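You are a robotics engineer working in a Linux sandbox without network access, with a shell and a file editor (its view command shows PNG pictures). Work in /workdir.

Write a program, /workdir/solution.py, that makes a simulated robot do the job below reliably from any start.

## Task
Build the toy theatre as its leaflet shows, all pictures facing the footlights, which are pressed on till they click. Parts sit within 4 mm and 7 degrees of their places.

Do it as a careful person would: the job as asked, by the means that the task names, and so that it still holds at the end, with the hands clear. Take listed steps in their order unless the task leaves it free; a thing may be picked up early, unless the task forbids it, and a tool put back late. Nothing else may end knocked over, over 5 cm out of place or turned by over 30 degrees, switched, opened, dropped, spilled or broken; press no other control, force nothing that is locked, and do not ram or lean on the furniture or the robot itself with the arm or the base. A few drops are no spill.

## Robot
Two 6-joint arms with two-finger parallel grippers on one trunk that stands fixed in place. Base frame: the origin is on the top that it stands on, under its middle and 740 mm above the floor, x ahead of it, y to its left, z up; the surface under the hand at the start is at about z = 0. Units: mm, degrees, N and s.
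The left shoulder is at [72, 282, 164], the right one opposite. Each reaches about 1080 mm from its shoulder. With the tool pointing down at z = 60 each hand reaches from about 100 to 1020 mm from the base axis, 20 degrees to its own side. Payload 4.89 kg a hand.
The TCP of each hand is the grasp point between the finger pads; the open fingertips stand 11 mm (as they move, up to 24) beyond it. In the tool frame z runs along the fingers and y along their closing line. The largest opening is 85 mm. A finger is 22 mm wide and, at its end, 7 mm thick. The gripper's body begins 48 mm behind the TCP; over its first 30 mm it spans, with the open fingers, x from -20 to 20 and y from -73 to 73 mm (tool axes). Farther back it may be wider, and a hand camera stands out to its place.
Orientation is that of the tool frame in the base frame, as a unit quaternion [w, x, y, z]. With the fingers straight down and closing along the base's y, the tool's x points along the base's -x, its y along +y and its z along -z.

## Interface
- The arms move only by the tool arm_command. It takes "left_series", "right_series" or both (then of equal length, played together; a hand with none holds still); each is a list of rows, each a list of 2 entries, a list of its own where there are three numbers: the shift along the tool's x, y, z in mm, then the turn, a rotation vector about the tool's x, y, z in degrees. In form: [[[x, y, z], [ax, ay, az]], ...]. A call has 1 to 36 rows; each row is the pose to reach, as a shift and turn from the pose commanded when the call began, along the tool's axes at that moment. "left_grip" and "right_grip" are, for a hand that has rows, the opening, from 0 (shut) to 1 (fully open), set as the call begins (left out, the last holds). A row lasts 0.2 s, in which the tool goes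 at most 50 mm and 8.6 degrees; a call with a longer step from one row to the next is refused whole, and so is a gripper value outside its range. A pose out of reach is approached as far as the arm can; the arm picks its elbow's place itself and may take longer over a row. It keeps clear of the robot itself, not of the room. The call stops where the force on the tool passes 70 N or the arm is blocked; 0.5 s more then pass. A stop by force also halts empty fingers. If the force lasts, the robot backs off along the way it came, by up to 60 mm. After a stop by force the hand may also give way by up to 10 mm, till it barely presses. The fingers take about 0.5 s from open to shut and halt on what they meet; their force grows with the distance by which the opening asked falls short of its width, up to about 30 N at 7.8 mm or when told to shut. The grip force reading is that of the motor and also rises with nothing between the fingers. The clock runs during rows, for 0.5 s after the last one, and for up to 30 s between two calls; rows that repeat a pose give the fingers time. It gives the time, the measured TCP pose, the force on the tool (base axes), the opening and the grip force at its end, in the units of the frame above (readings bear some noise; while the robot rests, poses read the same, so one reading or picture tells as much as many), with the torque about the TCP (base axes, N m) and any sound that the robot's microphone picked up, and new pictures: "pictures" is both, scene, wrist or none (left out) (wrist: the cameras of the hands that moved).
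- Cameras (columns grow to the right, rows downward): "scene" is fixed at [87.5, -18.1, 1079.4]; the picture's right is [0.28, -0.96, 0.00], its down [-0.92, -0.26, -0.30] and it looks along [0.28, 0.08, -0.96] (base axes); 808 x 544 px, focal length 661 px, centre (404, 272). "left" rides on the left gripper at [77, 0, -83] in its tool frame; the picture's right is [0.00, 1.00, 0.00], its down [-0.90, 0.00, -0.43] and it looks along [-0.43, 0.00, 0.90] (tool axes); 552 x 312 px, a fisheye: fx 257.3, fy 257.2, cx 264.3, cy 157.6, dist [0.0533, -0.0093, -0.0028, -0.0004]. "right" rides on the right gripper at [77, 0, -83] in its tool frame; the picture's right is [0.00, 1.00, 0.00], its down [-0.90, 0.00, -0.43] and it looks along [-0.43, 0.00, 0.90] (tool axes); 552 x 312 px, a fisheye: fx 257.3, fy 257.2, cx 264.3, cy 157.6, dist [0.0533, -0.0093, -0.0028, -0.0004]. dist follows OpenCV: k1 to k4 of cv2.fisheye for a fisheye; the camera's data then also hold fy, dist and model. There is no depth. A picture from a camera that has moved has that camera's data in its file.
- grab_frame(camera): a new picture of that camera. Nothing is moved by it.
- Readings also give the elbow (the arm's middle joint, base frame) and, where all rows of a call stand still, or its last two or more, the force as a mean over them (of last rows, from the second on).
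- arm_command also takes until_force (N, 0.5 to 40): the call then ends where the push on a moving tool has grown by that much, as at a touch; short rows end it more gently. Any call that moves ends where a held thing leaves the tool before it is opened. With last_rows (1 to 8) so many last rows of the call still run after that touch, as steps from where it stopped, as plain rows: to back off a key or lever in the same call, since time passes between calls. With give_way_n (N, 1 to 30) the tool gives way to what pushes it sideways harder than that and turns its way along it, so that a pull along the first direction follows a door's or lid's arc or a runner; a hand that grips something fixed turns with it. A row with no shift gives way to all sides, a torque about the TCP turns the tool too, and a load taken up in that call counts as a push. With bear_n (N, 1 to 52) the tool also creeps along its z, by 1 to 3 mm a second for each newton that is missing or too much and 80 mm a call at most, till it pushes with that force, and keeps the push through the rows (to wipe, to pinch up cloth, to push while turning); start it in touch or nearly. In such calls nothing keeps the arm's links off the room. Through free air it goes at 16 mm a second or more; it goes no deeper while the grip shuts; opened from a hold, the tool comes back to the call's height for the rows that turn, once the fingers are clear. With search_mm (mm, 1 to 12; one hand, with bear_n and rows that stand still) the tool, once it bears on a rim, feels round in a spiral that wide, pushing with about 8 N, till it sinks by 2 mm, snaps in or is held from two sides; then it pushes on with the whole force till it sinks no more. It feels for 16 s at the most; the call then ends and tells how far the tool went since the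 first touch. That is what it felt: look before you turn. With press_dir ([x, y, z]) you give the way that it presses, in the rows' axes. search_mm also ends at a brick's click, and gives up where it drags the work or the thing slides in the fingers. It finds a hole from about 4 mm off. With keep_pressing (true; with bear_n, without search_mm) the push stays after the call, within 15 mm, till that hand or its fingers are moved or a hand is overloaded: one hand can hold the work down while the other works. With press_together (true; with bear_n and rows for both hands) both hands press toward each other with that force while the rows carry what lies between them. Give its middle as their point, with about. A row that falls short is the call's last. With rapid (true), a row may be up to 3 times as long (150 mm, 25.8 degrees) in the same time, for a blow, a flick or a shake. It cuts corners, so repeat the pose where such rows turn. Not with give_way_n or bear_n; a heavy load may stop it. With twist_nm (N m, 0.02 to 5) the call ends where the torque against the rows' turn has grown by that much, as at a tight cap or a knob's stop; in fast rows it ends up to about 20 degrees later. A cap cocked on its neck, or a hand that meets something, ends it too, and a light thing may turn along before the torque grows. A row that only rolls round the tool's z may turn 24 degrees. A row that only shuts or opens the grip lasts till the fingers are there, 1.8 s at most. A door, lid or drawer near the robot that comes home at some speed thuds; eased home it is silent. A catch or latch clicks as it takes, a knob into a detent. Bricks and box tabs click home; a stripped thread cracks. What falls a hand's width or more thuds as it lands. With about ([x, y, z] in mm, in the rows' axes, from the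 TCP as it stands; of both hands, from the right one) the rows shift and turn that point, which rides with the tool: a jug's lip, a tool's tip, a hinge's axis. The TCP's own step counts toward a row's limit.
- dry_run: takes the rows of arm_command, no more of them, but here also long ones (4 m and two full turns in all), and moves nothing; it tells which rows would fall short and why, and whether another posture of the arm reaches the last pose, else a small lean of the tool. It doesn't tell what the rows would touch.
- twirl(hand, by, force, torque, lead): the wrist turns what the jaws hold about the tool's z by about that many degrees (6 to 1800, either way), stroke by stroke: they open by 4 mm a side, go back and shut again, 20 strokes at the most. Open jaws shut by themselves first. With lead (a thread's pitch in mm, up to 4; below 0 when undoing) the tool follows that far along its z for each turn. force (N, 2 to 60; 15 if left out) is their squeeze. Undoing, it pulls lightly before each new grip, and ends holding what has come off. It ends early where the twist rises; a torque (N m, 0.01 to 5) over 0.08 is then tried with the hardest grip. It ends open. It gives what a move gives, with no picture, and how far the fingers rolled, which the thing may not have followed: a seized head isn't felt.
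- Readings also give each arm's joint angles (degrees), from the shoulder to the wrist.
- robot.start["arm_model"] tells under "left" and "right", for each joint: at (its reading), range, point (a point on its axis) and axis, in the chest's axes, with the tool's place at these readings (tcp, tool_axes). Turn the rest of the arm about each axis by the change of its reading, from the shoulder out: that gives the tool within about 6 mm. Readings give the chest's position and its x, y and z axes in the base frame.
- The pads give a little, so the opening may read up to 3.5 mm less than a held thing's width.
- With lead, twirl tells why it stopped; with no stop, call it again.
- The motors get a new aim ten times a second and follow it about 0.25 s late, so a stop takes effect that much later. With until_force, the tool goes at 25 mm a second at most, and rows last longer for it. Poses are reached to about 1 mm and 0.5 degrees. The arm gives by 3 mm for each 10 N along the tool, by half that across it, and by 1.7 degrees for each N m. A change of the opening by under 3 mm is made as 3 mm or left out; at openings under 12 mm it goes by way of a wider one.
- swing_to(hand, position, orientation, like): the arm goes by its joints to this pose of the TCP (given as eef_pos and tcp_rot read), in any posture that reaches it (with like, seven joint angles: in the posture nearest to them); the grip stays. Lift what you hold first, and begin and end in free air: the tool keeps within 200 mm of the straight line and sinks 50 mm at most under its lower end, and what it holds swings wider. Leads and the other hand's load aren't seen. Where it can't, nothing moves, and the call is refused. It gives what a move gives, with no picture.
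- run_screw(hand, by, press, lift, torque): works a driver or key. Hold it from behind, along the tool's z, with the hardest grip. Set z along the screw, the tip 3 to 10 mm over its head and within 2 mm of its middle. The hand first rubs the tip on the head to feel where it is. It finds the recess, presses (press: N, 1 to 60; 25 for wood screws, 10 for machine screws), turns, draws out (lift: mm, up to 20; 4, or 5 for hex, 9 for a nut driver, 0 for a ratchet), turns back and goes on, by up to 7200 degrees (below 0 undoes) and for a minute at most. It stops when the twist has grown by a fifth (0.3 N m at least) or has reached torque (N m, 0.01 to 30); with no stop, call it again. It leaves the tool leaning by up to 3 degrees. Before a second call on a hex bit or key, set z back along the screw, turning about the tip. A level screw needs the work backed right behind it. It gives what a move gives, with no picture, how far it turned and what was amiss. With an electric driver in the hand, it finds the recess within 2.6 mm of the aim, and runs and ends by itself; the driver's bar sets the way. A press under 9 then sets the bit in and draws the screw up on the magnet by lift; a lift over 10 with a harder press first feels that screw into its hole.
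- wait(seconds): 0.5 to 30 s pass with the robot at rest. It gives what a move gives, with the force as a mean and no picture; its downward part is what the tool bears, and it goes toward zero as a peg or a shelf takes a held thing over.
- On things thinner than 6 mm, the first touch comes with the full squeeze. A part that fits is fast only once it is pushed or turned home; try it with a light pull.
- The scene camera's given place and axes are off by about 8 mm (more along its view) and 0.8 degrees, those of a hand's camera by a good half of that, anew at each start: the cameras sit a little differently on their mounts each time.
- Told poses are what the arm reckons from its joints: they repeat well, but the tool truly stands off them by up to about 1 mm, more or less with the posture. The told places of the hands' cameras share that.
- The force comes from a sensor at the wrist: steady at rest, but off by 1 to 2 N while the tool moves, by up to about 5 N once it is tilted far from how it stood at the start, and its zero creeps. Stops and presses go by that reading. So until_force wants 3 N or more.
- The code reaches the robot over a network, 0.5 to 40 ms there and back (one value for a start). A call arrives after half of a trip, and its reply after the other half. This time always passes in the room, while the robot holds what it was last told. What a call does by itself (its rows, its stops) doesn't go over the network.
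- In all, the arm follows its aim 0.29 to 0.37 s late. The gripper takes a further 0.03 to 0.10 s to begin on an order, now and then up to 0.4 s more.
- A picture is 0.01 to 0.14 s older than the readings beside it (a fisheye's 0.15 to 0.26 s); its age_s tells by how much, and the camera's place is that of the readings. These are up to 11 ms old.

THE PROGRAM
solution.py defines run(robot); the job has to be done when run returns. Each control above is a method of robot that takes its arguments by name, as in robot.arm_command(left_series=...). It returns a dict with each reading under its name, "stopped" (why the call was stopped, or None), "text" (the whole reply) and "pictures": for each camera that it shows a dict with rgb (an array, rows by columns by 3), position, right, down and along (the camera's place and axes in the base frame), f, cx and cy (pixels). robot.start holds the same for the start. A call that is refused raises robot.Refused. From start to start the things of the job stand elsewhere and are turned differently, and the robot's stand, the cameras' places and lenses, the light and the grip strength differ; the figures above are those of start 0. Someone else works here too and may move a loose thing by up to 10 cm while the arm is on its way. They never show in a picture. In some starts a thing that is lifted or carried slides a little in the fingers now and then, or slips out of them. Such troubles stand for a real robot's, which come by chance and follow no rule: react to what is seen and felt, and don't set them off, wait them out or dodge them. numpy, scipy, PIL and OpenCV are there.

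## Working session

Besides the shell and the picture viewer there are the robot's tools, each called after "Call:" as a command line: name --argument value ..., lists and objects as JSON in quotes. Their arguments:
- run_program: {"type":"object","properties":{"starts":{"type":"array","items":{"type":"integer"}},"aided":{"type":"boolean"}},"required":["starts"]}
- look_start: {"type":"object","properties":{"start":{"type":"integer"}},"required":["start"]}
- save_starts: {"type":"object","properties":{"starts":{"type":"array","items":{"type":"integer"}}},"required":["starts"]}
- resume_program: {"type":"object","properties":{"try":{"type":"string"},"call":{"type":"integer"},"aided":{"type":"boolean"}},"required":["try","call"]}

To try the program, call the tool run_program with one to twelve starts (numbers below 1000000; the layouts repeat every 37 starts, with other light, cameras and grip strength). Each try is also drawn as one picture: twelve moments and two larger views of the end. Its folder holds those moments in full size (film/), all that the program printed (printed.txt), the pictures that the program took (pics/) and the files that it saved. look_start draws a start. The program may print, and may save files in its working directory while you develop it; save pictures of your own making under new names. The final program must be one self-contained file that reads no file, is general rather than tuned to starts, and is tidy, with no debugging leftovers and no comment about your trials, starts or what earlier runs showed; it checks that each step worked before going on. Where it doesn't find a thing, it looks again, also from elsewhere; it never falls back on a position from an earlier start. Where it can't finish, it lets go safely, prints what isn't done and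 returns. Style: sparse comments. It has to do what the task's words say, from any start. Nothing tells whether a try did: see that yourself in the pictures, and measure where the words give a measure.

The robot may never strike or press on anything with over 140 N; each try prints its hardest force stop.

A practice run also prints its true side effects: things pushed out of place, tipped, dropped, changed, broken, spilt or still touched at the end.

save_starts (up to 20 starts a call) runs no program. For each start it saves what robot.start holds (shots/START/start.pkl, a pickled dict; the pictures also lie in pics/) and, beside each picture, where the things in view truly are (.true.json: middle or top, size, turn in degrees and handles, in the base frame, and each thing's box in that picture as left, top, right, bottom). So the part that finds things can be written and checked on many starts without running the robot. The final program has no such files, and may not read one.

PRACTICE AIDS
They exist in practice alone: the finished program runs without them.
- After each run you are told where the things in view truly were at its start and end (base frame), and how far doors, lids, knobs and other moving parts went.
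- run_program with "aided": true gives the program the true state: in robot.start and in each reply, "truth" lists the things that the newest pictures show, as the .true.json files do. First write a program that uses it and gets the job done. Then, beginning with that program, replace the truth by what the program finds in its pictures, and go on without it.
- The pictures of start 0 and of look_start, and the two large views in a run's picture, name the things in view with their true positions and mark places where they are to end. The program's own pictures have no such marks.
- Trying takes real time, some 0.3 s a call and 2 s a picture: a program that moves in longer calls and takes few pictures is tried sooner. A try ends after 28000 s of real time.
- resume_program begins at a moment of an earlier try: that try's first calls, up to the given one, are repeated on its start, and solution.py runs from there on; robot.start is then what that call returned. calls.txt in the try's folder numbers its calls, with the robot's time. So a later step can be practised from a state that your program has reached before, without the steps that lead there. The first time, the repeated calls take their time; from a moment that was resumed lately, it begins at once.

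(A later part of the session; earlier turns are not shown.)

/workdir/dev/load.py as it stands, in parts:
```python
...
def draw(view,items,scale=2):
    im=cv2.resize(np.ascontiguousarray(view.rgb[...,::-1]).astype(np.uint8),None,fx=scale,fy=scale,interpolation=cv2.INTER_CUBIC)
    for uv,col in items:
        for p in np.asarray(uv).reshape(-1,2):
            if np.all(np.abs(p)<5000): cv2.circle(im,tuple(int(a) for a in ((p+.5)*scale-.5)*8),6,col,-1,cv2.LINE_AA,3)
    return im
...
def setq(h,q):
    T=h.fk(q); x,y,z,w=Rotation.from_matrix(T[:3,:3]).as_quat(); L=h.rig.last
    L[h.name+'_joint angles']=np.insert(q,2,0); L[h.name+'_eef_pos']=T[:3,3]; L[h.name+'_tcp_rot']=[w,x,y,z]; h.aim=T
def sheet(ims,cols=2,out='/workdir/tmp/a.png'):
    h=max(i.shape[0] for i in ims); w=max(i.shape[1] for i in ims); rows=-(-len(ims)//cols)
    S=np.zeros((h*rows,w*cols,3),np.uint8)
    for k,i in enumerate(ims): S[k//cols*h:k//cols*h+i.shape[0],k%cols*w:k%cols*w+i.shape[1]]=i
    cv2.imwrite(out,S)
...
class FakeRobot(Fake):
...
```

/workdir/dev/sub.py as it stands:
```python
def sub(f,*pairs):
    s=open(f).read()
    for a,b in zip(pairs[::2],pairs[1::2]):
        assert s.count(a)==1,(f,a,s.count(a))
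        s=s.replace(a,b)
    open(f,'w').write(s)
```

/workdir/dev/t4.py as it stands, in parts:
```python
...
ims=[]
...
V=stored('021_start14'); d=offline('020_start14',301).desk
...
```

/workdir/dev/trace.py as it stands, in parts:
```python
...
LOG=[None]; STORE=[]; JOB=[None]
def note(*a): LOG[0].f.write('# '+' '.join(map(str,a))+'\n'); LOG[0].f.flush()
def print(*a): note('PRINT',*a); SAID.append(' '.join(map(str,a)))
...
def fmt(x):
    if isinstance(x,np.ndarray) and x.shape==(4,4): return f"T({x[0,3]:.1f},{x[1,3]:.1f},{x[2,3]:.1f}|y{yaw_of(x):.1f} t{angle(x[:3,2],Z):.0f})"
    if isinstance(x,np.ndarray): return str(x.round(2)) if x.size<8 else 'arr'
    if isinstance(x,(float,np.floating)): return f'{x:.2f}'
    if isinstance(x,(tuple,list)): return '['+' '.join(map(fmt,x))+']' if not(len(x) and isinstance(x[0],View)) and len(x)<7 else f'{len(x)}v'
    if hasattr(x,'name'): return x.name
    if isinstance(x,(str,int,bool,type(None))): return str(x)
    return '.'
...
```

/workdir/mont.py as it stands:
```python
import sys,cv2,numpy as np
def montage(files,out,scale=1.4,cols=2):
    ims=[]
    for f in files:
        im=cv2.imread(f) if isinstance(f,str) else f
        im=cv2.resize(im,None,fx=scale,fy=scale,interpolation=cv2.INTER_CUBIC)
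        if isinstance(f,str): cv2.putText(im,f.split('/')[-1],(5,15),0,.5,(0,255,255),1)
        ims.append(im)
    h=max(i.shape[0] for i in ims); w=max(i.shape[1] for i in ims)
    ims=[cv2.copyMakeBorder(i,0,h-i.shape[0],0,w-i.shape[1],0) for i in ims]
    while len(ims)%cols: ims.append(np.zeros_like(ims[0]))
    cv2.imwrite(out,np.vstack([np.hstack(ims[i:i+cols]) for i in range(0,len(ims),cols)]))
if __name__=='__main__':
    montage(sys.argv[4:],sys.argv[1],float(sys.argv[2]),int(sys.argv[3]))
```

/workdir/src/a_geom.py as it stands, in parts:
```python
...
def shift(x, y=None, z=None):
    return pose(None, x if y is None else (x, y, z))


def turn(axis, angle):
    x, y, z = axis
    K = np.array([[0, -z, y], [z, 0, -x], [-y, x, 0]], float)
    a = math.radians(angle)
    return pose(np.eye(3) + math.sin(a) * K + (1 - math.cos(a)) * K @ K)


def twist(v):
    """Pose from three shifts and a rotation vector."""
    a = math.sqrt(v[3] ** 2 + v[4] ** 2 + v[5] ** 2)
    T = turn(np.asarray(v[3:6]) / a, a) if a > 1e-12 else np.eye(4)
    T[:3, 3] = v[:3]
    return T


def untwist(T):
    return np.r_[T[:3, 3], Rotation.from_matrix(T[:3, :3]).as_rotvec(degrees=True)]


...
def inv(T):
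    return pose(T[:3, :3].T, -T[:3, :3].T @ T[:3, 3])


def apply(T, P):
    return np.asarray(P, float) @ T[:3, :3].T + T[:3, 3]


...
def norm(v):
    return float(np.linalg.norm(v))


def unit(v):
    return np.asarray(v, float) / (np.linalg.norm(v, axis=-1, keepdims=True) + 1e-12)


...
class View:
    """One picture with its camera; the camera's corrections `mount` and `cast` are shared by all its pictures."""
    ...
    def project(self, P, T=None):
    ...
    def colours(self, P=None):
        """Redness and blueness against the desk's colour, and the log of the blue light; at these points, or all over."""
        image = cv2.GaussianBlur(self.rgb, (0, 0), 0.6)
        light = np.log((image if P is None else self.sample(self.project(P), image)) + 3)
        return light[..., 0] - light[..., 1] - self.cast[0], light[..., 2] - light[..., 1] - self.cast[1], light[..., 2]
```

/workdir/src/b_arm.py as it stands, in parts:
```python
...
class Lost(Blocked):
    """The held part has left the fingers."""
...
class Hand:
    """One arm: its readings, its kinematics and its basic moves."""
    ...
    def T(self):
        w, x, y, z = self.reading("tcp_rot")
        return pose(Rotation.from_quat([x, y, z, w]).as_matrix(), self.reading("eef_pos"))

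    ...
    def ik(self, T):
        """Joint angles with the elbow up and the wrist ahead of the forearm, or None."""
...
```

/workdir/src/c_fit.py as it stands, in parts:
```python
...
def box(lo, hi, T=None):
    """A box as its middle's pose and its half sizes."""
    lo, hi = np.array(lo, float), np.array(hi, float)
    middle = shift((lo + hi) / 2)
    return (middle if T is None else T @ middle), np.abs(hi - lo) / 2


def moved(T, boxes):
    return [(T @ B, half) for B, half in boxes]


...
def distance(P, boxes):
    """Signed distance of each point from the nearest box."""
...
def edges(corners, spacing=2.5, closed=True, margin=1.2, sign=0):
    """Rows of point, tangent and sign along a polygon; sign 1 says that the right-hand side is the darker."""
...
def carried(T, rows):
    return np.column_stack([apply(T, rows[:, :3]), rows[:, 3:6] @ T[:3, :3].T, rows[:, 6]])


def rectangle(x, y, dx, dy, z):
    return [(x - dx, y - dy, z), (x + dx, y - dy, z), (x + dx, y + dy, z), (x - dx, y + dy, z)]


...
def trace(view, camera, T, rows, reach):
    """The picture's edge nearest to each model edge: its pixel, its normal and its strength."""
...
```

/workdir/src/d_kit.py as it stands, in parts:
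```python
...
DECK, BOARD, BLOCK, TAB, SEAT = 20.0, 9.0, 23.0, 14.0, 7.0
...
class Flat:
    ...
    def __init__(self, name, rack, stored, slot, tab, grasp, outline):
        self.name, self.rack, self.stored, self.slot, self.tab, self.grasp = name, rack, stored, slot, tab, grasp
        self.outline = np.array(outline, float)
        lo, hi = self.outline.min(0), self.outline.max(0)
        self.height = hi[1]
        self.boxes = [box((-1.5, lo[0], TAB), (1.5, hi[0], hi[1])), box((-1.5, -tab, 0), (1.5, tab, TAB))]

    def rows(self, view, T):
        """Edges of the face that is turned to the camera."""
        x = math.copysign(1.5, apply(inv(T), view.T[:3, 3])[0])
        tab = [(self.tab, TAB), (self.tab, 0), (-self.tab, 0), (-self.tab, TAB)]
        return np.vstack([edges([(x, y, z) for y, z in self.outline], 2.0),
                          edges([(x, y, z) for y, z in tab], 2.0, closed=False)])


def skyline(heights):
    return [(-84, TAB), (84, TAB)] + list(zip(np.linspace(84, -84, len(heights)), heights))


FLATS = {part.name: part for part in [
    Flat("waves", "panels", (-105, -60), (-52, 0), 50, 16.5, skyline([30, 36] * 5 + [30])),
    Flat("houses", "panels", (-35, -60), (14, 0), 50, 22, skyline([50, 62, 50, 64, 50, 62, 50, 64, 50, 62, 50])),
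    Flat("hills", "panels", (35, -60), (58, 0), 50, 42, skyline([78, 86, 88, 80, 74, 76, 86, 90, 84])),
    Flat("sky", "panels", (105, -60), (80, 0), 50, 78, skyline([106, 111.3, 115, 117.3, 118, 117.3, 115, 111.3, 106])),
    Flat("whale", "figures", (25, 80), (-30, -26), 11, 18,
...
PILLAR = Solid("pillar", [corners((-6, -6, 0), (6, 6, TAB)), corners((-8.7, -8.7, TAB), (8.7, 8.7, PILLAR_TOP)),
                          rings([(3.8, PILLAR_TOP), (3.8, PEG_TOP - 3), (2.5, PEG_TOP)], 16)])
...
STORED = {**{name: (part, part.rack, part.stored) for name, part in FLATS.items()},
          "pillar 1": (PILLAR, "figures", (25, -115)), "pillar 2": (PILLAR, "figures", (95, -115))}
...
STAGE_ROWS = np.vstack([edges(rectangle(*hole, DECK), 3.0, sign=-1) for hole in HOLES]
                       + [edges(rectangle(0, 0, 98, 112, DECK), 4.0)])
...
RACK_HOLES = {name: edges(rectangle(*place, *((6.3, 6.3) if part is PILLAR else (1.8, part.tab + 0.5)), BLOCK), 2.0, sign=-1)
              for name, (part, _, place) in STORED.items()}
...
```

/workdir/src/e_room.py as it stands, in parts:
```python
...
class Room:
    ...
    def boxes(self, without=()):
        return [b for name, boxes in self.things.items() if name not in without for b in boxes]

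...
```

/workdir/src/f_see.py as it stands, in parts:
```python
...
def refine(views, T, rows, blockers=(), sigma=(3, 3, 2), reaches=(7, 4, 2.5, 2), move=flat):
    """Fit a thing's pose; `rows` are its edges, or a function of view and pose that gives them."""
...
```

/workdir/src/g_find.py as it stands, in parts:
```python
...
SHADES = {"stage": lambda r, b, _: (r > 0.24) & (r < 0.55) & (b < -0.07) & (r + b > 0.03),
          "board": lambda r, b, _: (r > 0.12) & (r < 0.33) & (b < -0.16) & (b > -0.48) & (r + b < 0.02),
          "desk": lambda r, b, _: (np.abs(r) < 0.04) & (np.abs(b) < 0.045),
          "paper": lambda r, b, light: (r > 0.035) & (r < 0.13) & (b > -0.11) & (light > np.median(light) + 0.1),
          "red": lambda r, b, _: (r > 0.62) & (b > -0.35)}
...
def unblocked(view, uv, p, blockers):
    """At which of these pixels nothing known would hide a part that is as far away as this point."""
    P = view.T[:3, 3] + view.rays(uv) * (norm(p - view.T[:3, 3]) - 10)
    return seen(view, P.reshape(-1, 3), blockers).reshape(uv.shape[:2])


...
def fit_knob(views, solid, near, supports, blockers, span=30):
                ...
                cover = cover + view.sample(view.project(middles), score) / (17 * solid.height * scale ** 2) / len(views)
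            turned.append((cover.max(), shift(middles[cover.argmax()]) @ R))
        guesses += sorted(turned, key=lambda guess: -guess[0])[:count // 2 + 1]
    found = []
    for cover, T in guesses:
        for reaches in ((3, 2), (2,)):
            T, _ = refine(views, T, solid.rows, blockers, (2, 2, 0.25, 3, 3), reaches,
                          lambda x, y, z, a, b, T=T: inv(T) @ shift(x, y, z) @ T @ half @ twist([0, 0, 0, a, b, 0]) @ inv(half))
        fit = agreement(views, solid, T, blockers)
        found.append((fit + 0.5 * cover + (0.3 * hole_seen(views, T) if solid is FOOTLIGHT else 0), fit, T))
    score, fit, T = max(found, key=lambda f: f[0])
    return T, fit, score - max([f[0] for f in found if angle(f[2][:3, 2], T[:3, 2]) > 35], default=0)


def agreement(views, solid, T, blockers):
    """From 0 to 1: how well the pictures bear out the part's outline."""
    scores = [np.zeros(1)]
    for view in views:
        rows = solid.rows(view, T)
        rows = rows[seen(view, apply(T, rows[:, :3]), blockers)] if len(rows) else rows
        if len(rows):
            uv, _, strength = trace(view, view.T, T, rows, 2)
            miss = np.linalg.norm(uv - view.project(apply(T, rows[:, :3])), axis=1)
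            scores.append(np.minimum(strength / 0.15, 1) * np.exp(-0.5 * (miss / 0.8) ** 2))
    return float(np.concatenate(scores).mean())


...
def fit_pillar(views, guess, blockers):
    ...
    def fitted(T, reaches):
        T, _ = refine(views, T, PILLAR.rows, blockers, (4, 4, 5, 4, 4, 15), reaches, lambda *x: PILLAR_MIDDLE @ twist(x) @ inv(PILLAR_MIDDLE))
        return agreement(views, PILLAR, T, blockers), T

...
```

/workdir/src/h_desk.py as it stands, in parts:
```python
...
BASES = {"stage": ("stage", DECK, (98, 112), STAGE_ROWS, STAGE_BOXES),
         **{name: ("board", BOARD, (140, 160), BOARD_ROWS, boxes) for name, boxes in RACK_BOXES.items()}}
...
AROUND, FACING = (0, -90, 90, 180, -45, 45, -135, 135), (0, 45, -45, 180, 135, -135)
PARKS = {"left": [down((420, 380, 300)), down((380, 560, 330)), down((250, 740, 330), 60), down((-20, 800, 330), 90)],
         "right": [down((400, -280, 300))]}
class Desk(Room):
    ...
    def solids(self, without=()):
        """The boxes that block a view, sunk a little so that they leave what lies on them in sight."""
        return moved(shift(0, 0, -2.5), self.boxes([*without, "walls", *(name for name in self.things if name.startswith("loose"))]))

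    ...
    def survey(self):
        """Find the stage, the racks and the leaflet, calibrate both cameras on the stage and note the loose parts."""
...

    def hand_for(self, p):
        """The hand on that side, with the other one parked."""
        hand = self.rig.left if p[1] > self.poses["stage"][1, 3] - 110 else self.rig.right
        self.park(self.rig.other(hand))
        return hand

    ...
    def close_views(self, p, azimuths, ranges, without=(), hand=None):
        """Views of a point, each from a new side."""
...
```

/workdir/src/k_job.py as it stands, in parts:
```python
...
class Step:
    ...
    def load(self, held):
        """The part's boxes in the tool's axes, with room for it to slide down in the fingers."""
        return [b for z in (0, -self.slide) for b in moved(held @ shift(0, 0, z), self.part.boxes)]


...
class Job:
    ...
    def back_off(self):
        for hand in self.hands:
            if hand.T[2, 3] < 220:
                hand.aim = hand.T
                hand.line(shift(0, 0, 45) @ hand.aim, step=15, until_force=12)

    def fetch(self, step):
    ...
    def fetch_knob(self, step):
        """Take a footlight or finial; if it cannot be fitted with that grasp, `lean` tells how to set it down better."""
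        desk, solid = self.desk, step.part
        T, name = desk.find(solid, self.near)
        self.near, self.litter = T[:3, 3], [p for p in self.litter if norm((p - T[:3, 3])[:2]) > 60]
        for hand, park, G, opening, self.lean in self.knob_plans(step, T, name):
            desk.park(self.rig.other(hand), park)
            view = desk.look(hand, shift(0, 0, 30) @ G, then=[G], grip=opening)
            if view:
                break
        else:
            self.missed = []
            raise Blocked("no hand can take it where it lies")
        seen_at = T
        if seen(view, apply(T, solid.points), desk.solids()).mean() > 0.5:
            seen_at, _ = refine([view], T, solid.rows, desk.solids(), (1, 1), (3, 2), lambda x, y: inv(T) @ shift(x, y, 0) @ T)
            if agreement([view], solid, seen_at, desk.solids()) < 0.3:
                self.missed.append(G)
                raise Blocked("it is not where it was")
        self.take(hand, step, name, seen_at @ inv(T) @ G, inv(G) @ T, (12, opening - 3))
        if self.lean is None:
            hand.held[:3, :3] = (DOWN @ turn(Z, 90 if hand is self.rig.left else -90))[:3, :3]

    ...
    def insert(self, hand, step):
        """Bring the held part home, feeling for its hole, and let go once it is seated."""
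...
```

View /workdir/tmp/a.png

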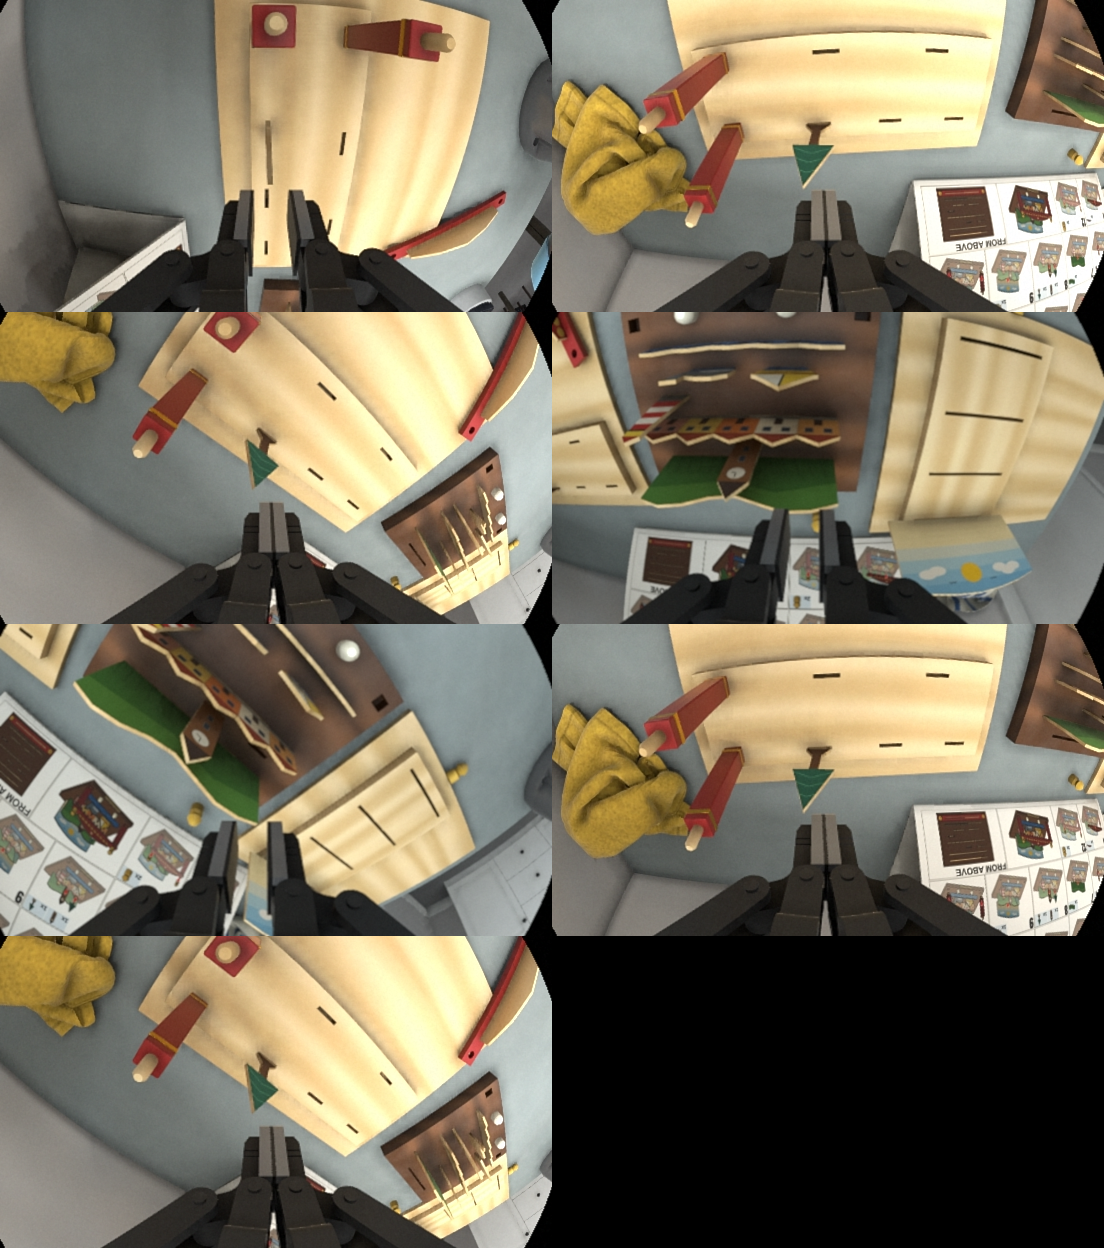

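```bash
cd /workdir; cat dev/build.sh; cp solution.py tmp/solution_036.py; cp -r src tmp/src_036; cat > dev/fall.py <<'EOF'
# emulated slips of flats along the ordinary carrying way
exec(open('/workdir/dev/trace.py').read())
FALL={}   # name -> fraction of the way
_play2=Hand.play
ARMED=[None]
def play2(self,poses,*a,**k):
    poses=list(poses)
    if ARMED[0] is not None and self.load and norm((poses[-1]-self.aim)[:2,3])>60:
        f,ARMED[0]=ARMED[0],None
        s=np.cumsum([norm((b-a_)[:2,3]) for a_,b in zip([self.aim]+poses,poses)])
        i=int(np.searchsorted(s,f*s[-1])); prev=([self.aim]+poses)[i]; part=1-(s[i]-f*s[-1])/max(s[i]-(s[i-1] if i else 0),1e-6)
        cut=prev@twist(untwist(inv(prev)@poses[i])*part)
        _play2(self,poses[:i]+[cut]); self.load=[]
        _play2(self,[cut],grip=13,rest=3); note('DROPPED',fmt(cut),fmt(cut@self.held))
        _play2(self,poses[i:i+1],grip=0,rest=2)
        raise Lost(self)
    return _play2(self,poses,*a,**k)
Hand.play=play2
_ins=Job.insert
def ins(self,hand,step):
    if step.name in FALL: ARMED[0]=FALL.pop(step.name)
    return _ins(self,hand,step)
Job.insert=ins
def which(robot):
    return round(robot.start['right_eef_pos'][0]*10+robot.start['left_eef_pos'][1]*10)
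EOF
cat > solution.py <<'EOF'
exec(open('/workdir/dev/fall.py').read())
REC=[]
def build(self):
    d=self.desk; d.survey(); rng=np.random.default_rng(which(LOG[0]))
    steps=[s for s in self.todo if s.name in FLATS]
    for k,step in enumerate(steps):
        self.todo=steps[k:]
        drop=rng.random()<0.55
        if drop: FALL[step.name]=rng.uniform(0.1,0.95)
        try:
            self.fetch(step); hand=next(h for h in self.hands if h.load); self.insert(hand,step)
        except Lost as e:
            self.back_off(); p=np.r_[e.where[:2],30]; V=[]; truth=None
            for v in itertools.islice(d.close_views(p,(0,-90,90,180,-45,45,-135,135),((70,300),(60,330))),4):
                V.append(v)
                for t in self.rig.last.get('truth',[]):
                    if t['name'].startswith(step.name.split()[0]) or ' '+step.name in t['name']: truth=t
            note('TRUTH',truth); W=[]
            if truth:
                W=list(itertools.islice(d.close_views(np.array(truth['centre'],float),AROUND,((62,200),(70,240))),3))
            for v in V+W: v.rgb=v.rgb.astype(np.uint8)
            REC.append(dict(name=step.name,near=p,V=[v.__dict__ for v in V],W=[v.__dict__ for v in W],things=dict(d.things),poses=dict(d.poses),under=dict(d.under),truth=truth))
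            pickle.dump(REC,open('rec.pkl','wb'))
        except self.troubles as e:
            print(step.name,e)
            if any(h.load for h in self.hands): raise
Job.build=build
EOF
```

```text
#!/bin/bash
# dev/build.sh final|dev
cd /workdir
if [ "$1" = final ]; then cat src/[a-y]_*.py > solution.py; python -m py_compile solution.py && wc -l solution.py
else echo "exec(open('/workdir/dev/trace.py').read())" > solution.py; fi
```

Call:
run_program --starts '[3,8,21]' --aided true

```text
start 3: the program ran to its end; ended at 667 s after 349 calls; force stops 0; side effects: none; picture: runs/037_start3/film.png
truly, at the start (base frame, mm): theatre stage middle [358.0, 44.0, 14.0], turned -94.0 degrees; waves panel middle [291.0, 279.0, 27.0], turned -90.0 degrees; sailing boat figure middle [403.0, -293.0, 44.0], turned -88.0 degrees; whale figure middle [400.0, -194.0, 37.0], turned -88.0 degrees; lighthouse figure middle [472.0, -231.0, 58.0], turned -88.0 degrees; houses panel middle [361.0, 279.0, 41.0], turned -90.0 degrees; fir tree figure middle [474.0, -301.0, 59.0], turned -88.0 degrees; clock tower figure middle [469.0, -161.0, 60.0], turned -88.0 degrees; hills panel middle [431.0, 279.0, 54.0], turned -90.0 degrees; sky panel middle [503.0, 279.0, 68.0], turned -90.0 degrees; pillar middle [406.0, -388.0, 77.0], turned -88.0 degrees; finial middle [203.0, 356.0, 16.0], turned -9.0 degrees; pillar middle [476.0, -386.0, 77.0], turned -88.0 degrees; finial middle [222.0, 475.0, 16.0], turned 34.0 degrees; theatre header middle [277.0, -220.0, 30.0], turned -33.0 degrees; footlight middle [154.0, 324.0, 9.0], turned 163.0 degrees
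truly, at the end (base frame, mm): theatre stage middle [360.0, 44.0, 14.0], turned -94.0 degrees; waves panel middle [342.0, 113.0, 22.0], turned -97.0 degrees; sailing boat figure middle [434.0, 45.0, 22.0], turned -14.0 degrees; whale figure middle [401.0, -13.0, 22.0], turned -78.0 degrees; lighthouse figure middle [446.0, -59.0, 32.0], turned 90.0 degrees; houses panel middle [373.0, 43.0, 39.0], turned -94.0 degrees; fir tree figure middle [400.0, 101.0, 57.0], turned -94.0 degrees; clock tower figure middle [426.0, -24.0, 25.0], turned -2.0 degrees; hills panel middle [448.0, 118.0, 28.0], turned -94.0 degrees; sky panel middle [472.0, 78.0, 23.0], turned -93.0 degrees; pillar middle [407.0, -388.0, 77.0], turned -88.0 degrees; finial middle [203.0, 356.0, 16.0], turned -9.0 degrees; pillar middle [477.0, -386.0, 77.0], turned -88.0 degrees; finial middle [222.0, 475.0, 16.0], turned 34.0 degrees; theatre header middle [278.0, -220.0, 30.0], turned -33.0 degrees; footlight middle [154.0, 324.0, 9.0], turned 163.0 degrees
The theatre is built.

start 8: the program ran to its end; ended at 591 s after 321 calls; force stops 0; side effects: none; picture: runs/037_start8/film.png
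truly, at the start (base frame, mm): theatre stage middle [349.0, 39.0, 14.0], turned -89.0 degrees; waves panel middle [291.0, 279.0, 27.0], turned -90.0 degrees; sailing boat figure middle [412.0, -285.0, 44.0], turned -93.0 degrees; whale figure middle [417.0, -186.0, 37.0], turned -93.0 degrees; lighthouse figure middle [485.0, -229.0, 58.0], turned -93.0 degrees; houses panel middle [361.0, 279.0, 41.0], turned -90.0 degrees; fir tree figure middle [481.0, -299.0, 59.0], turned -93.0 degrees; clock tower figure middle [488.0, -159.0, 60.0], turned -93.0 degrees; hills panel middle [431.0, 279.0, 54.0], turned -90.0 degrees; sky panel middle [503.0, 279.0, 68.0], turned -90.0 degrees; pillar middle [407.0, -380.0, 77.0], turned -93.0 degrees; finial middle [212.0, 255.0, 16.0], turned -42.0 degrees; pillar middle [477.0, -384.0, 77.0], turned -93.0 degrees; finial middle [521.0, 110.0, 16.0], turned -132.0 degrees; theatre header middle [300.0, -240.0, 30.0], turned 136.0 degrees; footlight middle [319.0, 524.0, 8.0], turned 97.0 degrees
truly, at the end (base frame, mm): theatre stage middle [350.0, 39.0, 14.0], turned -89.0 degrees; waves panel middle [291.0, 240.0, 24.0], turned -91.0 degrees; sailing boat figure middle [318.0, 79.0, 42.0], turned -89.0 degrees; whale figure middle [361.0, -62.0, 22.0], turned 13.0 degrees; lighthouse figure middle [420.0, -115.0, 32.0], turned -93.0 degrees; houses panel middle [388.0, 35.0, 22.0], turned -51.0 degrees; fir tree figure middle [482.0, -299.0, 59.0], turned -93.0 degrees; clock tower figure middle [489.0, -159.0, 60.0], turned -93.0 degrees; hills panel middle [478.0, 29.0, 15.0], turned -85.0 degrees; sky panel middle [504.0, 279.0, 68.0], turned -90.0 degrees; pillar middle [408.0, -380.0, 77.0], turned -93.0 degrees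; finial middle [212.0, 255.0, 16.0], turned -42.0 degrees; pillar middle [478.0, -384.0, 77.0], turned -93.0 degrees; finial middle [521.0, 110.0, 16.0], turned -132.0 degrees; theatre header middle [301.0, -240.0, 30.0], turned 136.0 degrees; footlight middle [319.0, 524.0, 8.0], turned 97.0 degrees
hills it does not go home | Stopped: it does not go home. Not done: hills, clock tower, fir tree, sky.

start 21: the program ran to its end; ended at 525 s after 277 calls; force stops 0; side effects: none; picture: runs/037_start21/film.png
truly, at the start (base frame, mm): theatre stage middle [336.0, 134.0, 14.0], turned -90.0 degrees; waves panel middle [291.0, 379.0, 27.0], turned -90.0 degrees; sailing boat figure middle [406.0, -189.0, 44.0], turned -89.0 degrees; whale figure middle [404.0, -89.0, 37.0], turned -89.0 degrees; lighthouse figure middle [475.0, -127.0, 58.0], turned -89.0 degrees; houses panel middle [361.0, 379.0, 41.0], turned -90.0 degrees; fir tree figure middle [476.0, -197.0, 59.0], turned -89.0 degrees; clock tower figure middle [473.0, -57.0, 60.0], turned -89.0 degrees; hills panel middle [431.0, 379.0, 54.0], turned -90.0 degrees; sky panel middle [503.0, 379.0, 68.0], turned -90.0 degrees; pillar middle [408.0, -284.0, 77.0], turned -89.0 degrees; finial middle [150.0, 304.0, 16.0], turned 161.0 degrees; pillar middle [478.0, -282.0, 77.0], turned -89.0 degrees; finial middle [406.0, 594.0, 25.0], turned 104.0 degrees; theatre header middle [348.0, -205.0, 30.0], turned 101.0 degrees; footlight middle [193.0, 159.0, 9.0], turned -168.0 degrees
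truly, at the end (base frame, mm): theatre stage middle [336.0, 134.0, 14.0], turned -90.0 degrees; waves panel middle [284.0, 134.0, 25.0], turned -90.0 degrees; sailing boat figure middle [336.0, 121.0, 24.0], turned -94.0 degrees; whale figure middle [322.0, 89.0, 22.0], turned -90.0 degrees; lighthouse figure middle [348.0, 10.0, 19.0], turned 162.0 degrees; houses panel middle [400.0, 207.0, 52.0], turned -90.0 degrees; fir tree figure middle [477.0, -197.0, 59.0], turned -89.0 degrees; clock tower figure middle [473.0, -57.0, 60.0], turned -89.0 degrees; hills panel middle [431.0, 379.0, 54.0], turned -90.0 degrees; sky panel middle [503.0, 379.0, 68.0], turned -90.0 degrees; pillar middle [409.0, -284.0, 77.0], turned -89.0 degrees; finial middle [150.0, 304.0, 16.0], turned 161.0 degrees; pillar middle [479.0, -282.0, 77.0], turned -89.0 degrees; finial middle [406.0, 594.0, 25.0], turned 104.0 degrees; theatre header middle [349.0, -205.0, 30.0], turned 101.0 degrees; footlight middle [193.0, 159.0, 9.0], turned -168.0 degrees
lighthouse it does not go home | Stopped: it does not go home. Not done: lighthouse, hills, clock tower, fir tree, sky.
```

```bash
cd /workdir; cat > dev/rec.py <<'EOF'
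exec(open('/workdir/dev/load.py').read())
def mk(d):
    v=View.__new__(View); v.__dict__.update(d); v.rgb=v.rgb.astype(np.float32); return v
def records(pat='037_*'):
    out=[]
    for f in sorted(glob.glob(f'/workdir/runs/{pat}/rec.pkl')):
        for r in pickle.load(open(f,'rb')):
            r['V']=[mk(d) for d in r['V']]; r['W']=[mk(d) for d in r['W']]; r['run']=f.split('/')[-2]; out.append(r)
    return out
def desk_of(r):
    job=Job(FakeRobot(1)); d=job.desk; d.things,d.poses,d.under=dict(r['things']),dict(r['poses']),dict(r['under']); d.travel=150.
    d.shapes={k:moved(inv(T),d.things[k]) for k,T in d.poses.items()}
    for h in job.hands: setq(h,h.ik(PARKS[h.name][0]))
    return job
def crop(v,p,n=110,items=(),k=2):
    im=draw(v,items,k); u,w=(v.project(p)*k).astype(int); im=cv2.copyMakeBorder(im,n*2,n*2,n*2,n*2,0); u+=2*n; w+=2*n
    return im[w-n:w+n,u-n:u+n].copy()
EOF
python - <<'EOF'
exec(open('/workdir/dev/rec.py').read())
R=records(); ims=[]
for i,r in enumerate(R):
    t=r['truth']; print(i,r['run'],r['name'],r['near'].round(),t and (t['centre'],t.get('size')),len(r['V']),len(r['W']))
    v=(r['W'] or r['V'])[0]; im=crop(v,np.array(t['centre'],float) if t else r['near'],130,k=1.3); cv2.putText(im,f"{i} {r['name']}",(3,14),0,.5,(0,0,255),1); ims.append(im)
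sheet(ims,5)
EOF
```

```text
0 037_start21 whale [354.  91.  30.] ([354.0, 91.0, 48.0], [53.0, 3.0, 56.0]) 4 3
1 037_start21 boat [367. 139.  30.] ([336.0, 121.0, 24.0], [50.0, 3.0, 70.0]) 4 3
2 037_start21 houses [399. 196.  30.] ([399.0, 207.0, 52.0], [168.0, 3.0, 64.0]) 4 3
3 037_start3 waves [349. 109.  30.] ([341.0, 114.0, 22.0], [168.0, 3.0, 36.0]) 4 3
4 037_start3 whale [374.   1.  30.] ([398.0, -13.0, 22.0], [53.0, 3.0, 56.0]) 4 3
5 037_start3 boat [392.  47.  30.] ([434.0, 45.0, 22.0], [50.0, 3.0, 70.0]) 4 3
6 037_start3 lighthouse [430. -89.  30.] ([446.0, -59.0, 32.0], [30.0, 3.0, 98.0]) 4 3
7 037_start3 hills [465.  97.  30.] ([445.0, 118.0, 23.0], [168.0, 3.0, 90.0]) 4 3
8 037_start3 clock tower [444.  28.  30.] ([440.0, -25.0, 33.0], [24.0, 3.0, 102.0]) 4 3
9 037_start3 sky [486.  57.  30.] ([472.0, 78.0, 23.0], [168.0, 3.0, 118.0]) 4 3
10 037_start8 waves [324. 218.  30.] ([290.0, 240.0, 24.0], [168.0, 3.0, 36.0]) 4 3
11 037_start8 whale [369.  -4.  30.] ([372.0, -10.0, 48.0], [53.0, 3.0, 56.0]) 4 3
12 037_start8 houses [404.  39.  30.] ([387.0, 35.0, 22.0], [168.0, 3.0, 64.0]) 4 3
13 037_start8 lighthouse [409. -58.  30.] ([420.0, -115.0, 32.0], [30.0, 3.0, 98.0]) 4 3
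```

View /workdir/tmp/a.png

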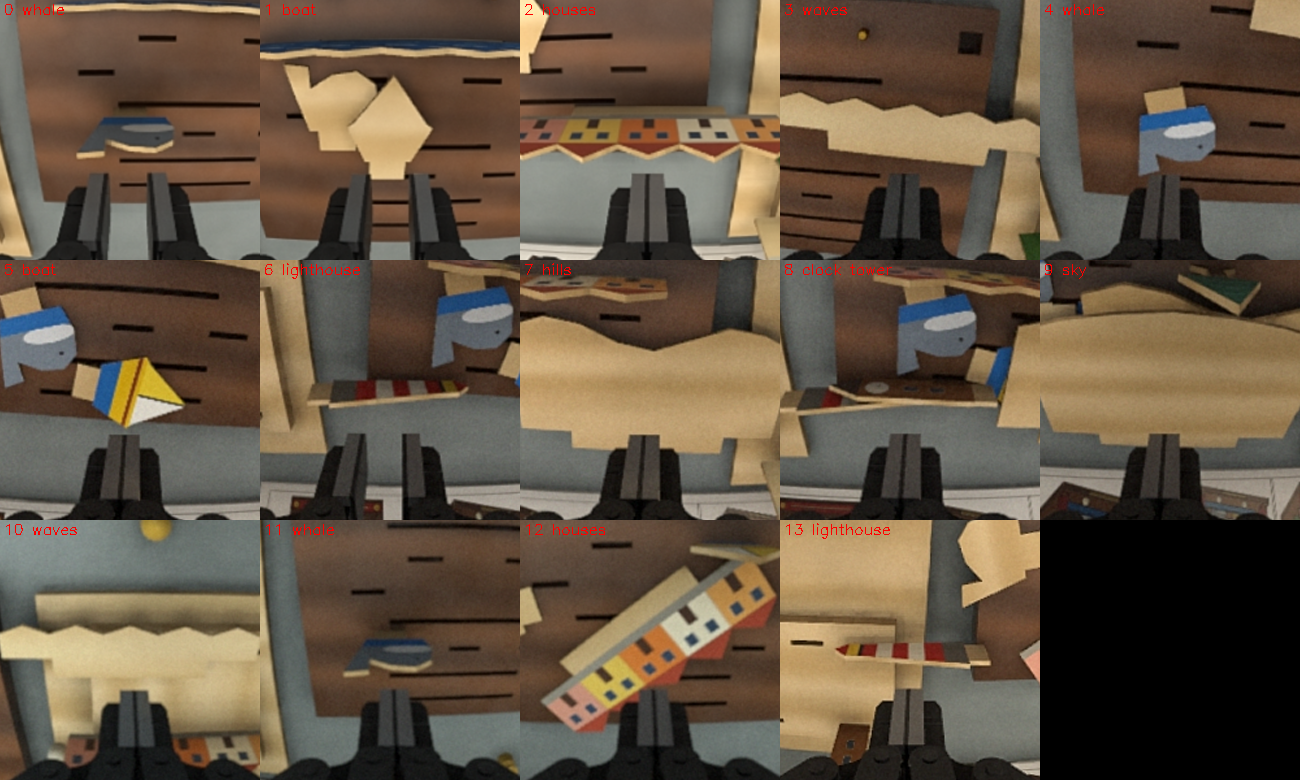

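```bash
cd /workdir; cat > /tmp/e.py <<'EOF'
exec(open('/workdir/dev/sub.py').read())
sub('src/d_kit.py','''        self.boxes = [box((-1.5, lo[0], TAB), (1.5, hi[0], hi[1])), box((-1.5, -tab, 0), (1.5, tab, TAB))]
''','''        self.boxes = [box((-1.5, lo[0], TAB), (1.5, hi[0], hi[1])), box((-1.5, -tab, 0), (1.5, tab, TAB))]
        self.middle = shift(0, 0, hi[1] / 2)
        self.rim = [(0, y, z) for y, z in [outline[0], (-tab, TAB), (-tab, 0), (tab, 0), (tab, TAB), *outline[1:]]]
''','''                          edges([(x, y, z) for y, z in tab], 2.0, closed=False)])
''','''                          edges([(x, y, z) for y, z in tab], 2.0, closed=False)])

    def contour(self, view, T):
        """The like for a part that is in no slot."""
        return edges(self.rim + math.copysign(1.5, apply(inv(T), view.T[:3, 3])[0]) * X, 2.0)
''')
open('src/g_find.py','a').write('''

def spread(count):
    """Turns that take z evenly over the upper half of all directions."""
    return [turn(Z, 137.5 * k) @ turn(Y, math.degrees(math.acos(1 - k / count))) for k in range(count)]


def fresh_edges(view, marks, clutter):
    """For eight directions, how well each pixel shows an edge that is neither one of the marks nor on the clutter."""
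    uv = np.stack(np.meshgrid(np.arange(1.0, view.w, 3), np.arange(1.0, view.h, 3)), -1)
    plain = cv2.resize(np.uint8(unblocked(view, uv, view.T[:3, 3] + 900 * Z, clutter)), (view.w, view.h))
    for u, v in view.project(marks):
        cv2.circle(plain, (round(u), round(v)), 2, 0, -1)
    dv, du = np.gradient(cv2.GaussianBlur(np.log(view.rgb + 10), (0, 0), 0.8), axis=(0, 1))
    across = [np.linalg.norm(dv * math.cos(a) - du * math.sin(a), axis=2) for a in np.pi / 8 * np.arange(8)]
    maps = [cv2.dilate(plain * np.clip((across[k] - across[k - 4] - 0.012) / 0.05, 0, 1), np.ones((3, 3))) for k in range(8)]
    return np.array([cv2.GaussianBlur(image, (0, 0), 1.5) - cv2.GaussianBlur(image, (0, 0), 8) for image in maps])


def flat_guesses(views, part, near, marks, bases, clutter, span=120, cell=3.0):
    """Poses near a point whose outline gathers the most fresh edges, the best first; the part stands on an edge or lies."""
    margin, count = math.ceil(np.linalg.norm(apply(inv(part.middle), part.rim), axis=1).max() / cell), round(span / cell)
    steps = cell * np.arange(-count - margin, count + margin + 1)
    P = np.stack(np.meshgrid(near[0] + steps, near[1] + steps, 1.5 + cell * np.arange(2 * margin + 11), indexing="ij"), -1)
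    ways = np.array([T[:3, 2] for T in spread(32)])
    votes = np.zeros((len(ways), *P.shape[:3]), np.int16)
    for view in views:
        maps, uv = np.int16(100 * fresh_edges(view, marks, clutter)), view.project(P)
        u, v = np.moveaxis(np.clip(uv.round().astype(int), 0, (view.w - 1, view.h - 1)), -1, 0)
        maps[:, [0, -1]] = maps[:, :, [0, -1]] = 0
        slopes = np.float32([view.project(P + axis) - uv for axis in (X, Y, Z)])
        for vote, way in zip(votes, np.float32(ways)):
            along = np.tensordot(way, slopes, 1)
            vote += maps[np.rint(np.arctan2(along[..., 1], along[..., 0]) * 8 / np.pi).astype(int) % 8, v, u]
    votes[:, distance(P.reshape(-1, 3), bases).reshape(P.shape[:3]) < -2.5] = -40 * len(views)
    rows = carried(inv(part.middle), edges(part.rim, 1.0))
    rows, found = rows[::len(rows) // 50], []
    for facing, side, spin in itertools.product(spread(110), (90, -90), range(0, 360, 6 if margin > 25 else 9)):
        R = facing @ turn(Z, spin) @ turn(Y, side)
        if abs(R[1, 0]) < 0.65 and R[0, 0] > -0.5:
            own = carried(R, rows)
            lift = round(-own[:, 2].min() / cell)
            cells, total = np.rint(own[:, :3] / cell).astype(int) + (margin, margin, lift), np.zeros((2 * count + 1,) * 2 + (10,), np.int16)
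            for way, (i, j, k) in zip(np.abs(own[:, 3:6] @ ways.T).argmax(1), cells):
                total += votes[way, i:i + 2 * count + 1, j:j + 2 * count + 1, k:k + 10]
            best = np.add(np.unravel_index(total.argmax(), total.shape), (margin, margin, lift))
            found.append((total.max() / len(rows) / len(views), shift(P[tuple(best)]) @ R @ inv(part.middle)))
    return sorted(found, key=lambda guess: -guess[0])
''')
sub('src/h_desk.py','''    def hand_for(self, p):''','''    def guess_flat(self, views, part, near):
        bases = [b for name in BASES for b in self.things[name]]
        marks = [apply(B, edges(rectangle(0, 0, *half[:2], z), 2.0)[:, :3]) for B, half in bases for z in (half[2], -half[2])]
        marks += [apply(self.poses["stage"], STAGE_ROWS[:, :3])]
        marks += [apply(self.poses[STORED[name][1]], rows[:, :3]) for name, rows in RACK_HOLES.items()]
        return flat_guesses(views, part, near, np.vstack(marks), bases, self.boxes([*BASES, "walls", "post"]))

    def hand_for(self, p):''')
EOF
python /tmp/e.py; cat > dev/f1.py <<'EOF'
exec(open('/workdir/dev/rec.py').read())
import time
R=records(); out={}
for i in map(int,sys.argv[1:]):
    r=R[i]; d=desk_of(r).desk; part=FLATS[r['name']]; t0=time.time()
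    G=d.guess_flat(r['V'],part,r['near']); c=np.array(r['truth']['centre'])
    errs=[norm((T@part.middle)[:3,3]-c) for _,T in G]
    print(i,r['name'],len(G),f'{time.time()-t0:.0f}s',[(round(s),round(e)) for (s,_),e in zip(G[:6],errs)],'first good',next((k for k,e in enumerate(errs) if e<7),None),flush=True)
    pickle.dump(G,open(f'/workdir/tmp/g{i}.pkl','wb'))
EOF
export OMP_NUM_THREADS=1 OPENBLAS_NUM_THREADS=1; (python dev/f1.py 0 1 2 3 4 5 6 & python dev/f1.py 7 8 9 10 11 12 13; wait)
```

```text
0 whale 3960 9s [(32, 3), (30, 2), (28, 3), (28, 2), (28, 14), (28, 2)] first good 0
7 hills 5940 15s [(32, 1), (29, 2), (29, 3), (28, 3), (26, 3), (25, 3)] first good 0
1 boat 3960 8s [(44, 2), (42, 2), (42, 2), (40, 2), (40, 2), (40, 2)] first good 0
8 clock tower 3960 9s [(27, 150), (26, 150), (26, 147), (26, 150), (26, 147), (25, 150)] first good 3132
2 houses 5940 16s [(18, 121), (18, 121), (18, 121), (17, 118), (17, 121), (17, 118)] first good 41
9 sky 5940 15s [(27, 6), (25, 6), (21, 4), (21, 4), (20, 9), (20, 12)] first good 0
3 waves 5940 15s [(38, 3), (36, 3), (35, 3), (33, 2), (31, 7), (30, 7)] first good 0
10 waves 5940 15s [(26, 2), (26, 2), (24, 5), (24, 5), (23, 2), (23, 2)] first good 0
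4 whale 3960 9s [(44, 1), (39, 4), (38, 4), (38, 1), (36, 4), (36, 7)] first good 0
11 whale 3960 9s [(25, 2), (23, 9), (21, 2), (21, 10), (21, 6), (20, 11)] first good 0
5 boat 3960 10s [(25, 95), (24, 95), (24, 98), (24, 95), (24, 1), (24, 126)] first good 4
6 lighthouse 3960 9s [(24, 100), (23, 100), (23, 100), (23, 100), (22, 101), (21, 96)] first good 6
12 houses 5940 16s [(27, 3), (26, 3), (25, 4), (24, 3), (24, 7), (23, 7)] first good 0
13 lighthouse 3960 9s [(24, 1), (22, 144), (22, 6), (22, 47), (22, 3), (22, 126)] first good 0
```

```bash
cd /workdir; cat > /tmp/e.py <<'EOF'
exec(open('/workdir/dev/sub.py').read())
sub('src/g_find.py','''    return sorted(found, key=lambda guess: -guess[0])
''','''    return distinct([T for _, T in sorted(found, key=lambda guess: -guess[0])], part, 16)


def distinct(poses, part, most):
    kept = []
    for T in poses:
        if len(kept) < most and all(np.abs(apply(T, part.rim) - apply(other, part.rim)).max() > 12 for other in kept):
            kept.append(T)
    return kept


def fit_flat(views, part, guesses, blockers):
    """How well the part's outline fits near each of these poses, and the fitted pose; the best first."""
    found = []
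    for T in guesses:
        for reaches in ((5, 3), (2.5, 2)):
            T, _ = refine(views, T, part.contour, blockers, (3, 3, 3, 5, 5, 5), reaches, lambda *x: part.middle @ twist(x) @ inv(part.middle))
        found.append((agreement(views, part.contour, T, blockers), T))
    return sorted(found, key=lambda fit: -fit[0])
''','''def agreement(views, solid, T, blockers):''','''def agreement(views, outline, T, blockers):''','''        rows = solid.rows(view, T)
        rows = rows[seen''','''        rows = outline(view, T)
        rows = rows[seen''','agreement(views, solid, T, blockers)\n        found','agreement(views, solid.rows, T, blockers)\n        found','agreement(views, PILLAR, T','agreement(views, PILLAR.rows, T')
sub('src/k_job.py','agreement([view], solid, seen_at','agreement([view], solid.rows, seen_at')
EOF
python /tmp/e.py; cat > dev/f2.py <<'EOF'
exec(open('/workdir/dev/rec.py').read())
import time
R=records(); out={}
for i in map(int,sys.argv[1:]):
    r=R[i]; d=desk_of(r).desk; part=FLATS[r['name']]; t0=time.time(); c=np.array(r['truth']['centre'])
    G=distinct([T for _,T in pickle.load(open(f'/workdir/tmp/g{i}.pkl','rb'))],part,16); err=lambda T:round(norm((T@part.middle)[:3,3]-c),1)
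    F=fit_flat(r['V'],part,G,d.solids()); t1=time.time()
    H=fit_flat(r['W']+r['V'][:0],part,distinct([T for _,T in F],part,4),d.solids()); T=H[0][1]
    sh=[]
    for v in r['W']:
        eye=unit(apply(inv(T@part.middle),v.T[:3,3])); P=apply(T,[(0,y,z) for y in range(-7,8,2) for z in range(17,int(min(part.height*.8,60)),3)])
        rr,bb,_=v.colours(P); sh.append((round(eye[0],2),round(SHADES['board'](rr,bb,_).mean(),2),np.median(rr).round(2).item(),np.median(bb).round(2).item()))
    print(i,r['name'],f'{t1-t0:.0f}s',[(round(s,2),err(T)) for s,T in F[:4]],'|',[(round(s,2),err(T)) for s,T in H[:3]],'\n     ',np.array(sh).tolist(),flush=True)
    pickle.dump(H,open(f'/workdir/tmp/h{i}.pkl','wb'))
EOF
export OMP_NUM_THREADS=1 OPENBLAS_NUM_THREADS=1; (python dev/f2.py 0 1 2 3 4 5 6 >tmp/o1 & python dev/f2.py 7 8 9 10 11 12 13 >tmp/o2; wait); cat tmp/o1 tmp/o2
```

```text
0 whale 1s [(0.72, 0.9), (0.67, 5.0), (0.64, 5.7), (0.63, 2.4)] | [(0.78, 1.2), (0.74, 5.7), (0.72, 6.0)] 
      [[-0.48, 0.01, 0.01, 0.05], [0.0, 1.0, 0.2, -0.29], [-0.01, 1.0, 0.2, -0.28]]
1 boat 1s [(0.89, 1.3), (0.89, 1.3), (0.89, 1.3), (0.89, 1.3)] | [(0.8, 1.3), (0.8, 1.3), (0.78, 1.2)] 
      [[0.85, 1.0, 0.19, -0.28], [0.92, 1.0, 0.19, -0.29], [0.84, 1.0, 0.19, -0.29]]
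2 houses 1s [(0.71, 125.1), (0.69, 123.4), (0.69, 124.4), (0.68, 121.1)] | [(0.53, 125.4), (0.45, 125.0), (0.38, 121.1)] 
      [[-0.43, 0.0, 0.09, -0.03], [-0.15, 0.0, 0.07, -0.04], [-0.16, 0.0, 0.07, -0.04]]
3 waves 1s [(0.82, 0.9), (0.81, 0.8), (0.81, 1.1), (0.81, 1.1)] | [(0.78, 0.6), (0.78, 0.6), (0.36, 33.5)] 
      [[0.9, 1.0, 0.17, -0.26], [0.88, 1.0, 0.16, -0.25], [0.88, 1.0, 0.17, -0.25]]
4 whale 1s [(0.92, 1.2), (0.92, 1.2), (0.92, 1.2), (0.92, 1.1)] | [(0.85, 0.9), (0.5, 10.7), (0.48, 11.9)] 
      [[-0.88, 0.0, -0.04, 0.1], [-0.88, 0.0, -0.05, 0.11], [-0.87, 0.0, -0.05, 0.11]]
5 boat 1s [(0.93, 1.5), (0.93, 1.5), (0.56, 95.1), (0.56, 91.4)] | [(0.84, 1.1), (0.84, 1.1), (0.44, 94.1)] 
      [[-0.87, 0.0, 0.15, -0.87], [-0.89, 0.0, 0.16, -0.74], [-0.87, 0.04, 0.15, -0.62]]
6 lighthouse 1s [(0.78, 101.6), (0.61, 96.7), (0.61, 0.6), (0.59, 104.1)] | [(0.78, 106.1), (0.7, 104.7), (0.7, 1.9)] 
      [[-0.33, 0.0, 0.07, -0.04], [-0.01, 0.0, 0.07, -0.03], [-0.06, 0.0, 0.07, -0.03]]
7 hills 1s [(0.91, 0.9), (0.91, 0.9), (0.91, 0.9), (0.91, 0.9)] | [(0.86, 0.7), (0.68, 0.8), (0.58, 4.1)] 
      [[0.88, 1.0, 0.21, -0.32], [0.9, 1.0, 0.21, -0.31], [0.86, 1.0, 0.21, -0.32]]
8 clock tower 1s [(0.62, 179.6), (0.6, 179.0), (0.58, 53.4), (0.58, 53.4)] | [(0.72, 178.3), (0.72, 179.3), (0.53, 53.6)] 
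      [[-0.29, 0.0, 0.08, -0.04], [0.01, 0.0, 0.05, -0.05], [-0.02, 0.0, 0.09, -0.05]]
9 sky 1s [(0.84, 1.4), (0.84, 1.4), (0.84, 1.4), (0.84, 1.4)] | [(0.88, 1.2), (0.88, 1.2), (0.53, 1.7)] 
      [[-0.66, 1.0, 0.22, -0.34], [-0.84, 1.0, 0.22, -0.34], [-0.81, 1.0, 0.22, -0.35]]
10 waves 1s [(0.74, 1.5), (0.74, 1.5), (0.74, 1.6), (0.74, 1.6)] | [(0.67, 0.6), (0.67, 0.6), (0.67, 0.6)] 
      [[-0.91, 1.0, 0.17, -0.25], [-0.88, 1.0, 0.16, -0.25], [-0.88, 1.0, 0.17, -0.24]]
11 whale 1s [(0.74, 1.4), (0.66, 2.4), (0.55, 10.6), (0.5, 8.7)] | [(0.84, 1.2), (0.6, 2.3), (0.48, 11.3)] 
      [[-0.46, 0.03, 0.01, 0.08], [-0.0, 1.0, 0.21, -0.29], [0.0, 1.0, 0.22, -0.31]]
12 houses 1s [(0.89, 1.3), (0.89, 1.3), (0.89, 1.3), (0.89, 1.3)] | [(0.9, 0.8), (0.9, 0.8), (0.48, 14.5)] 
      [[-0.89, 0.0, 0.55, -0.52], [-0.89, 0.0, 0.54, -0.5], [-0.88, 0.0, 0.53, -0.48]]
13 lighthouse 1s [(0.85, 2.5), (0.68, 3.0), (0.68, 7.7), (0.65, 167.4)] | [(0.91, 1.3), (0.77, 2.0), (0.75, 8.9)] 
      [[-0.45, 0.02, 0.28, -0.14], [0.0, 1.0, 0.19, -0.28], [0.01, 1.0, 0.18, -0.25]]
```

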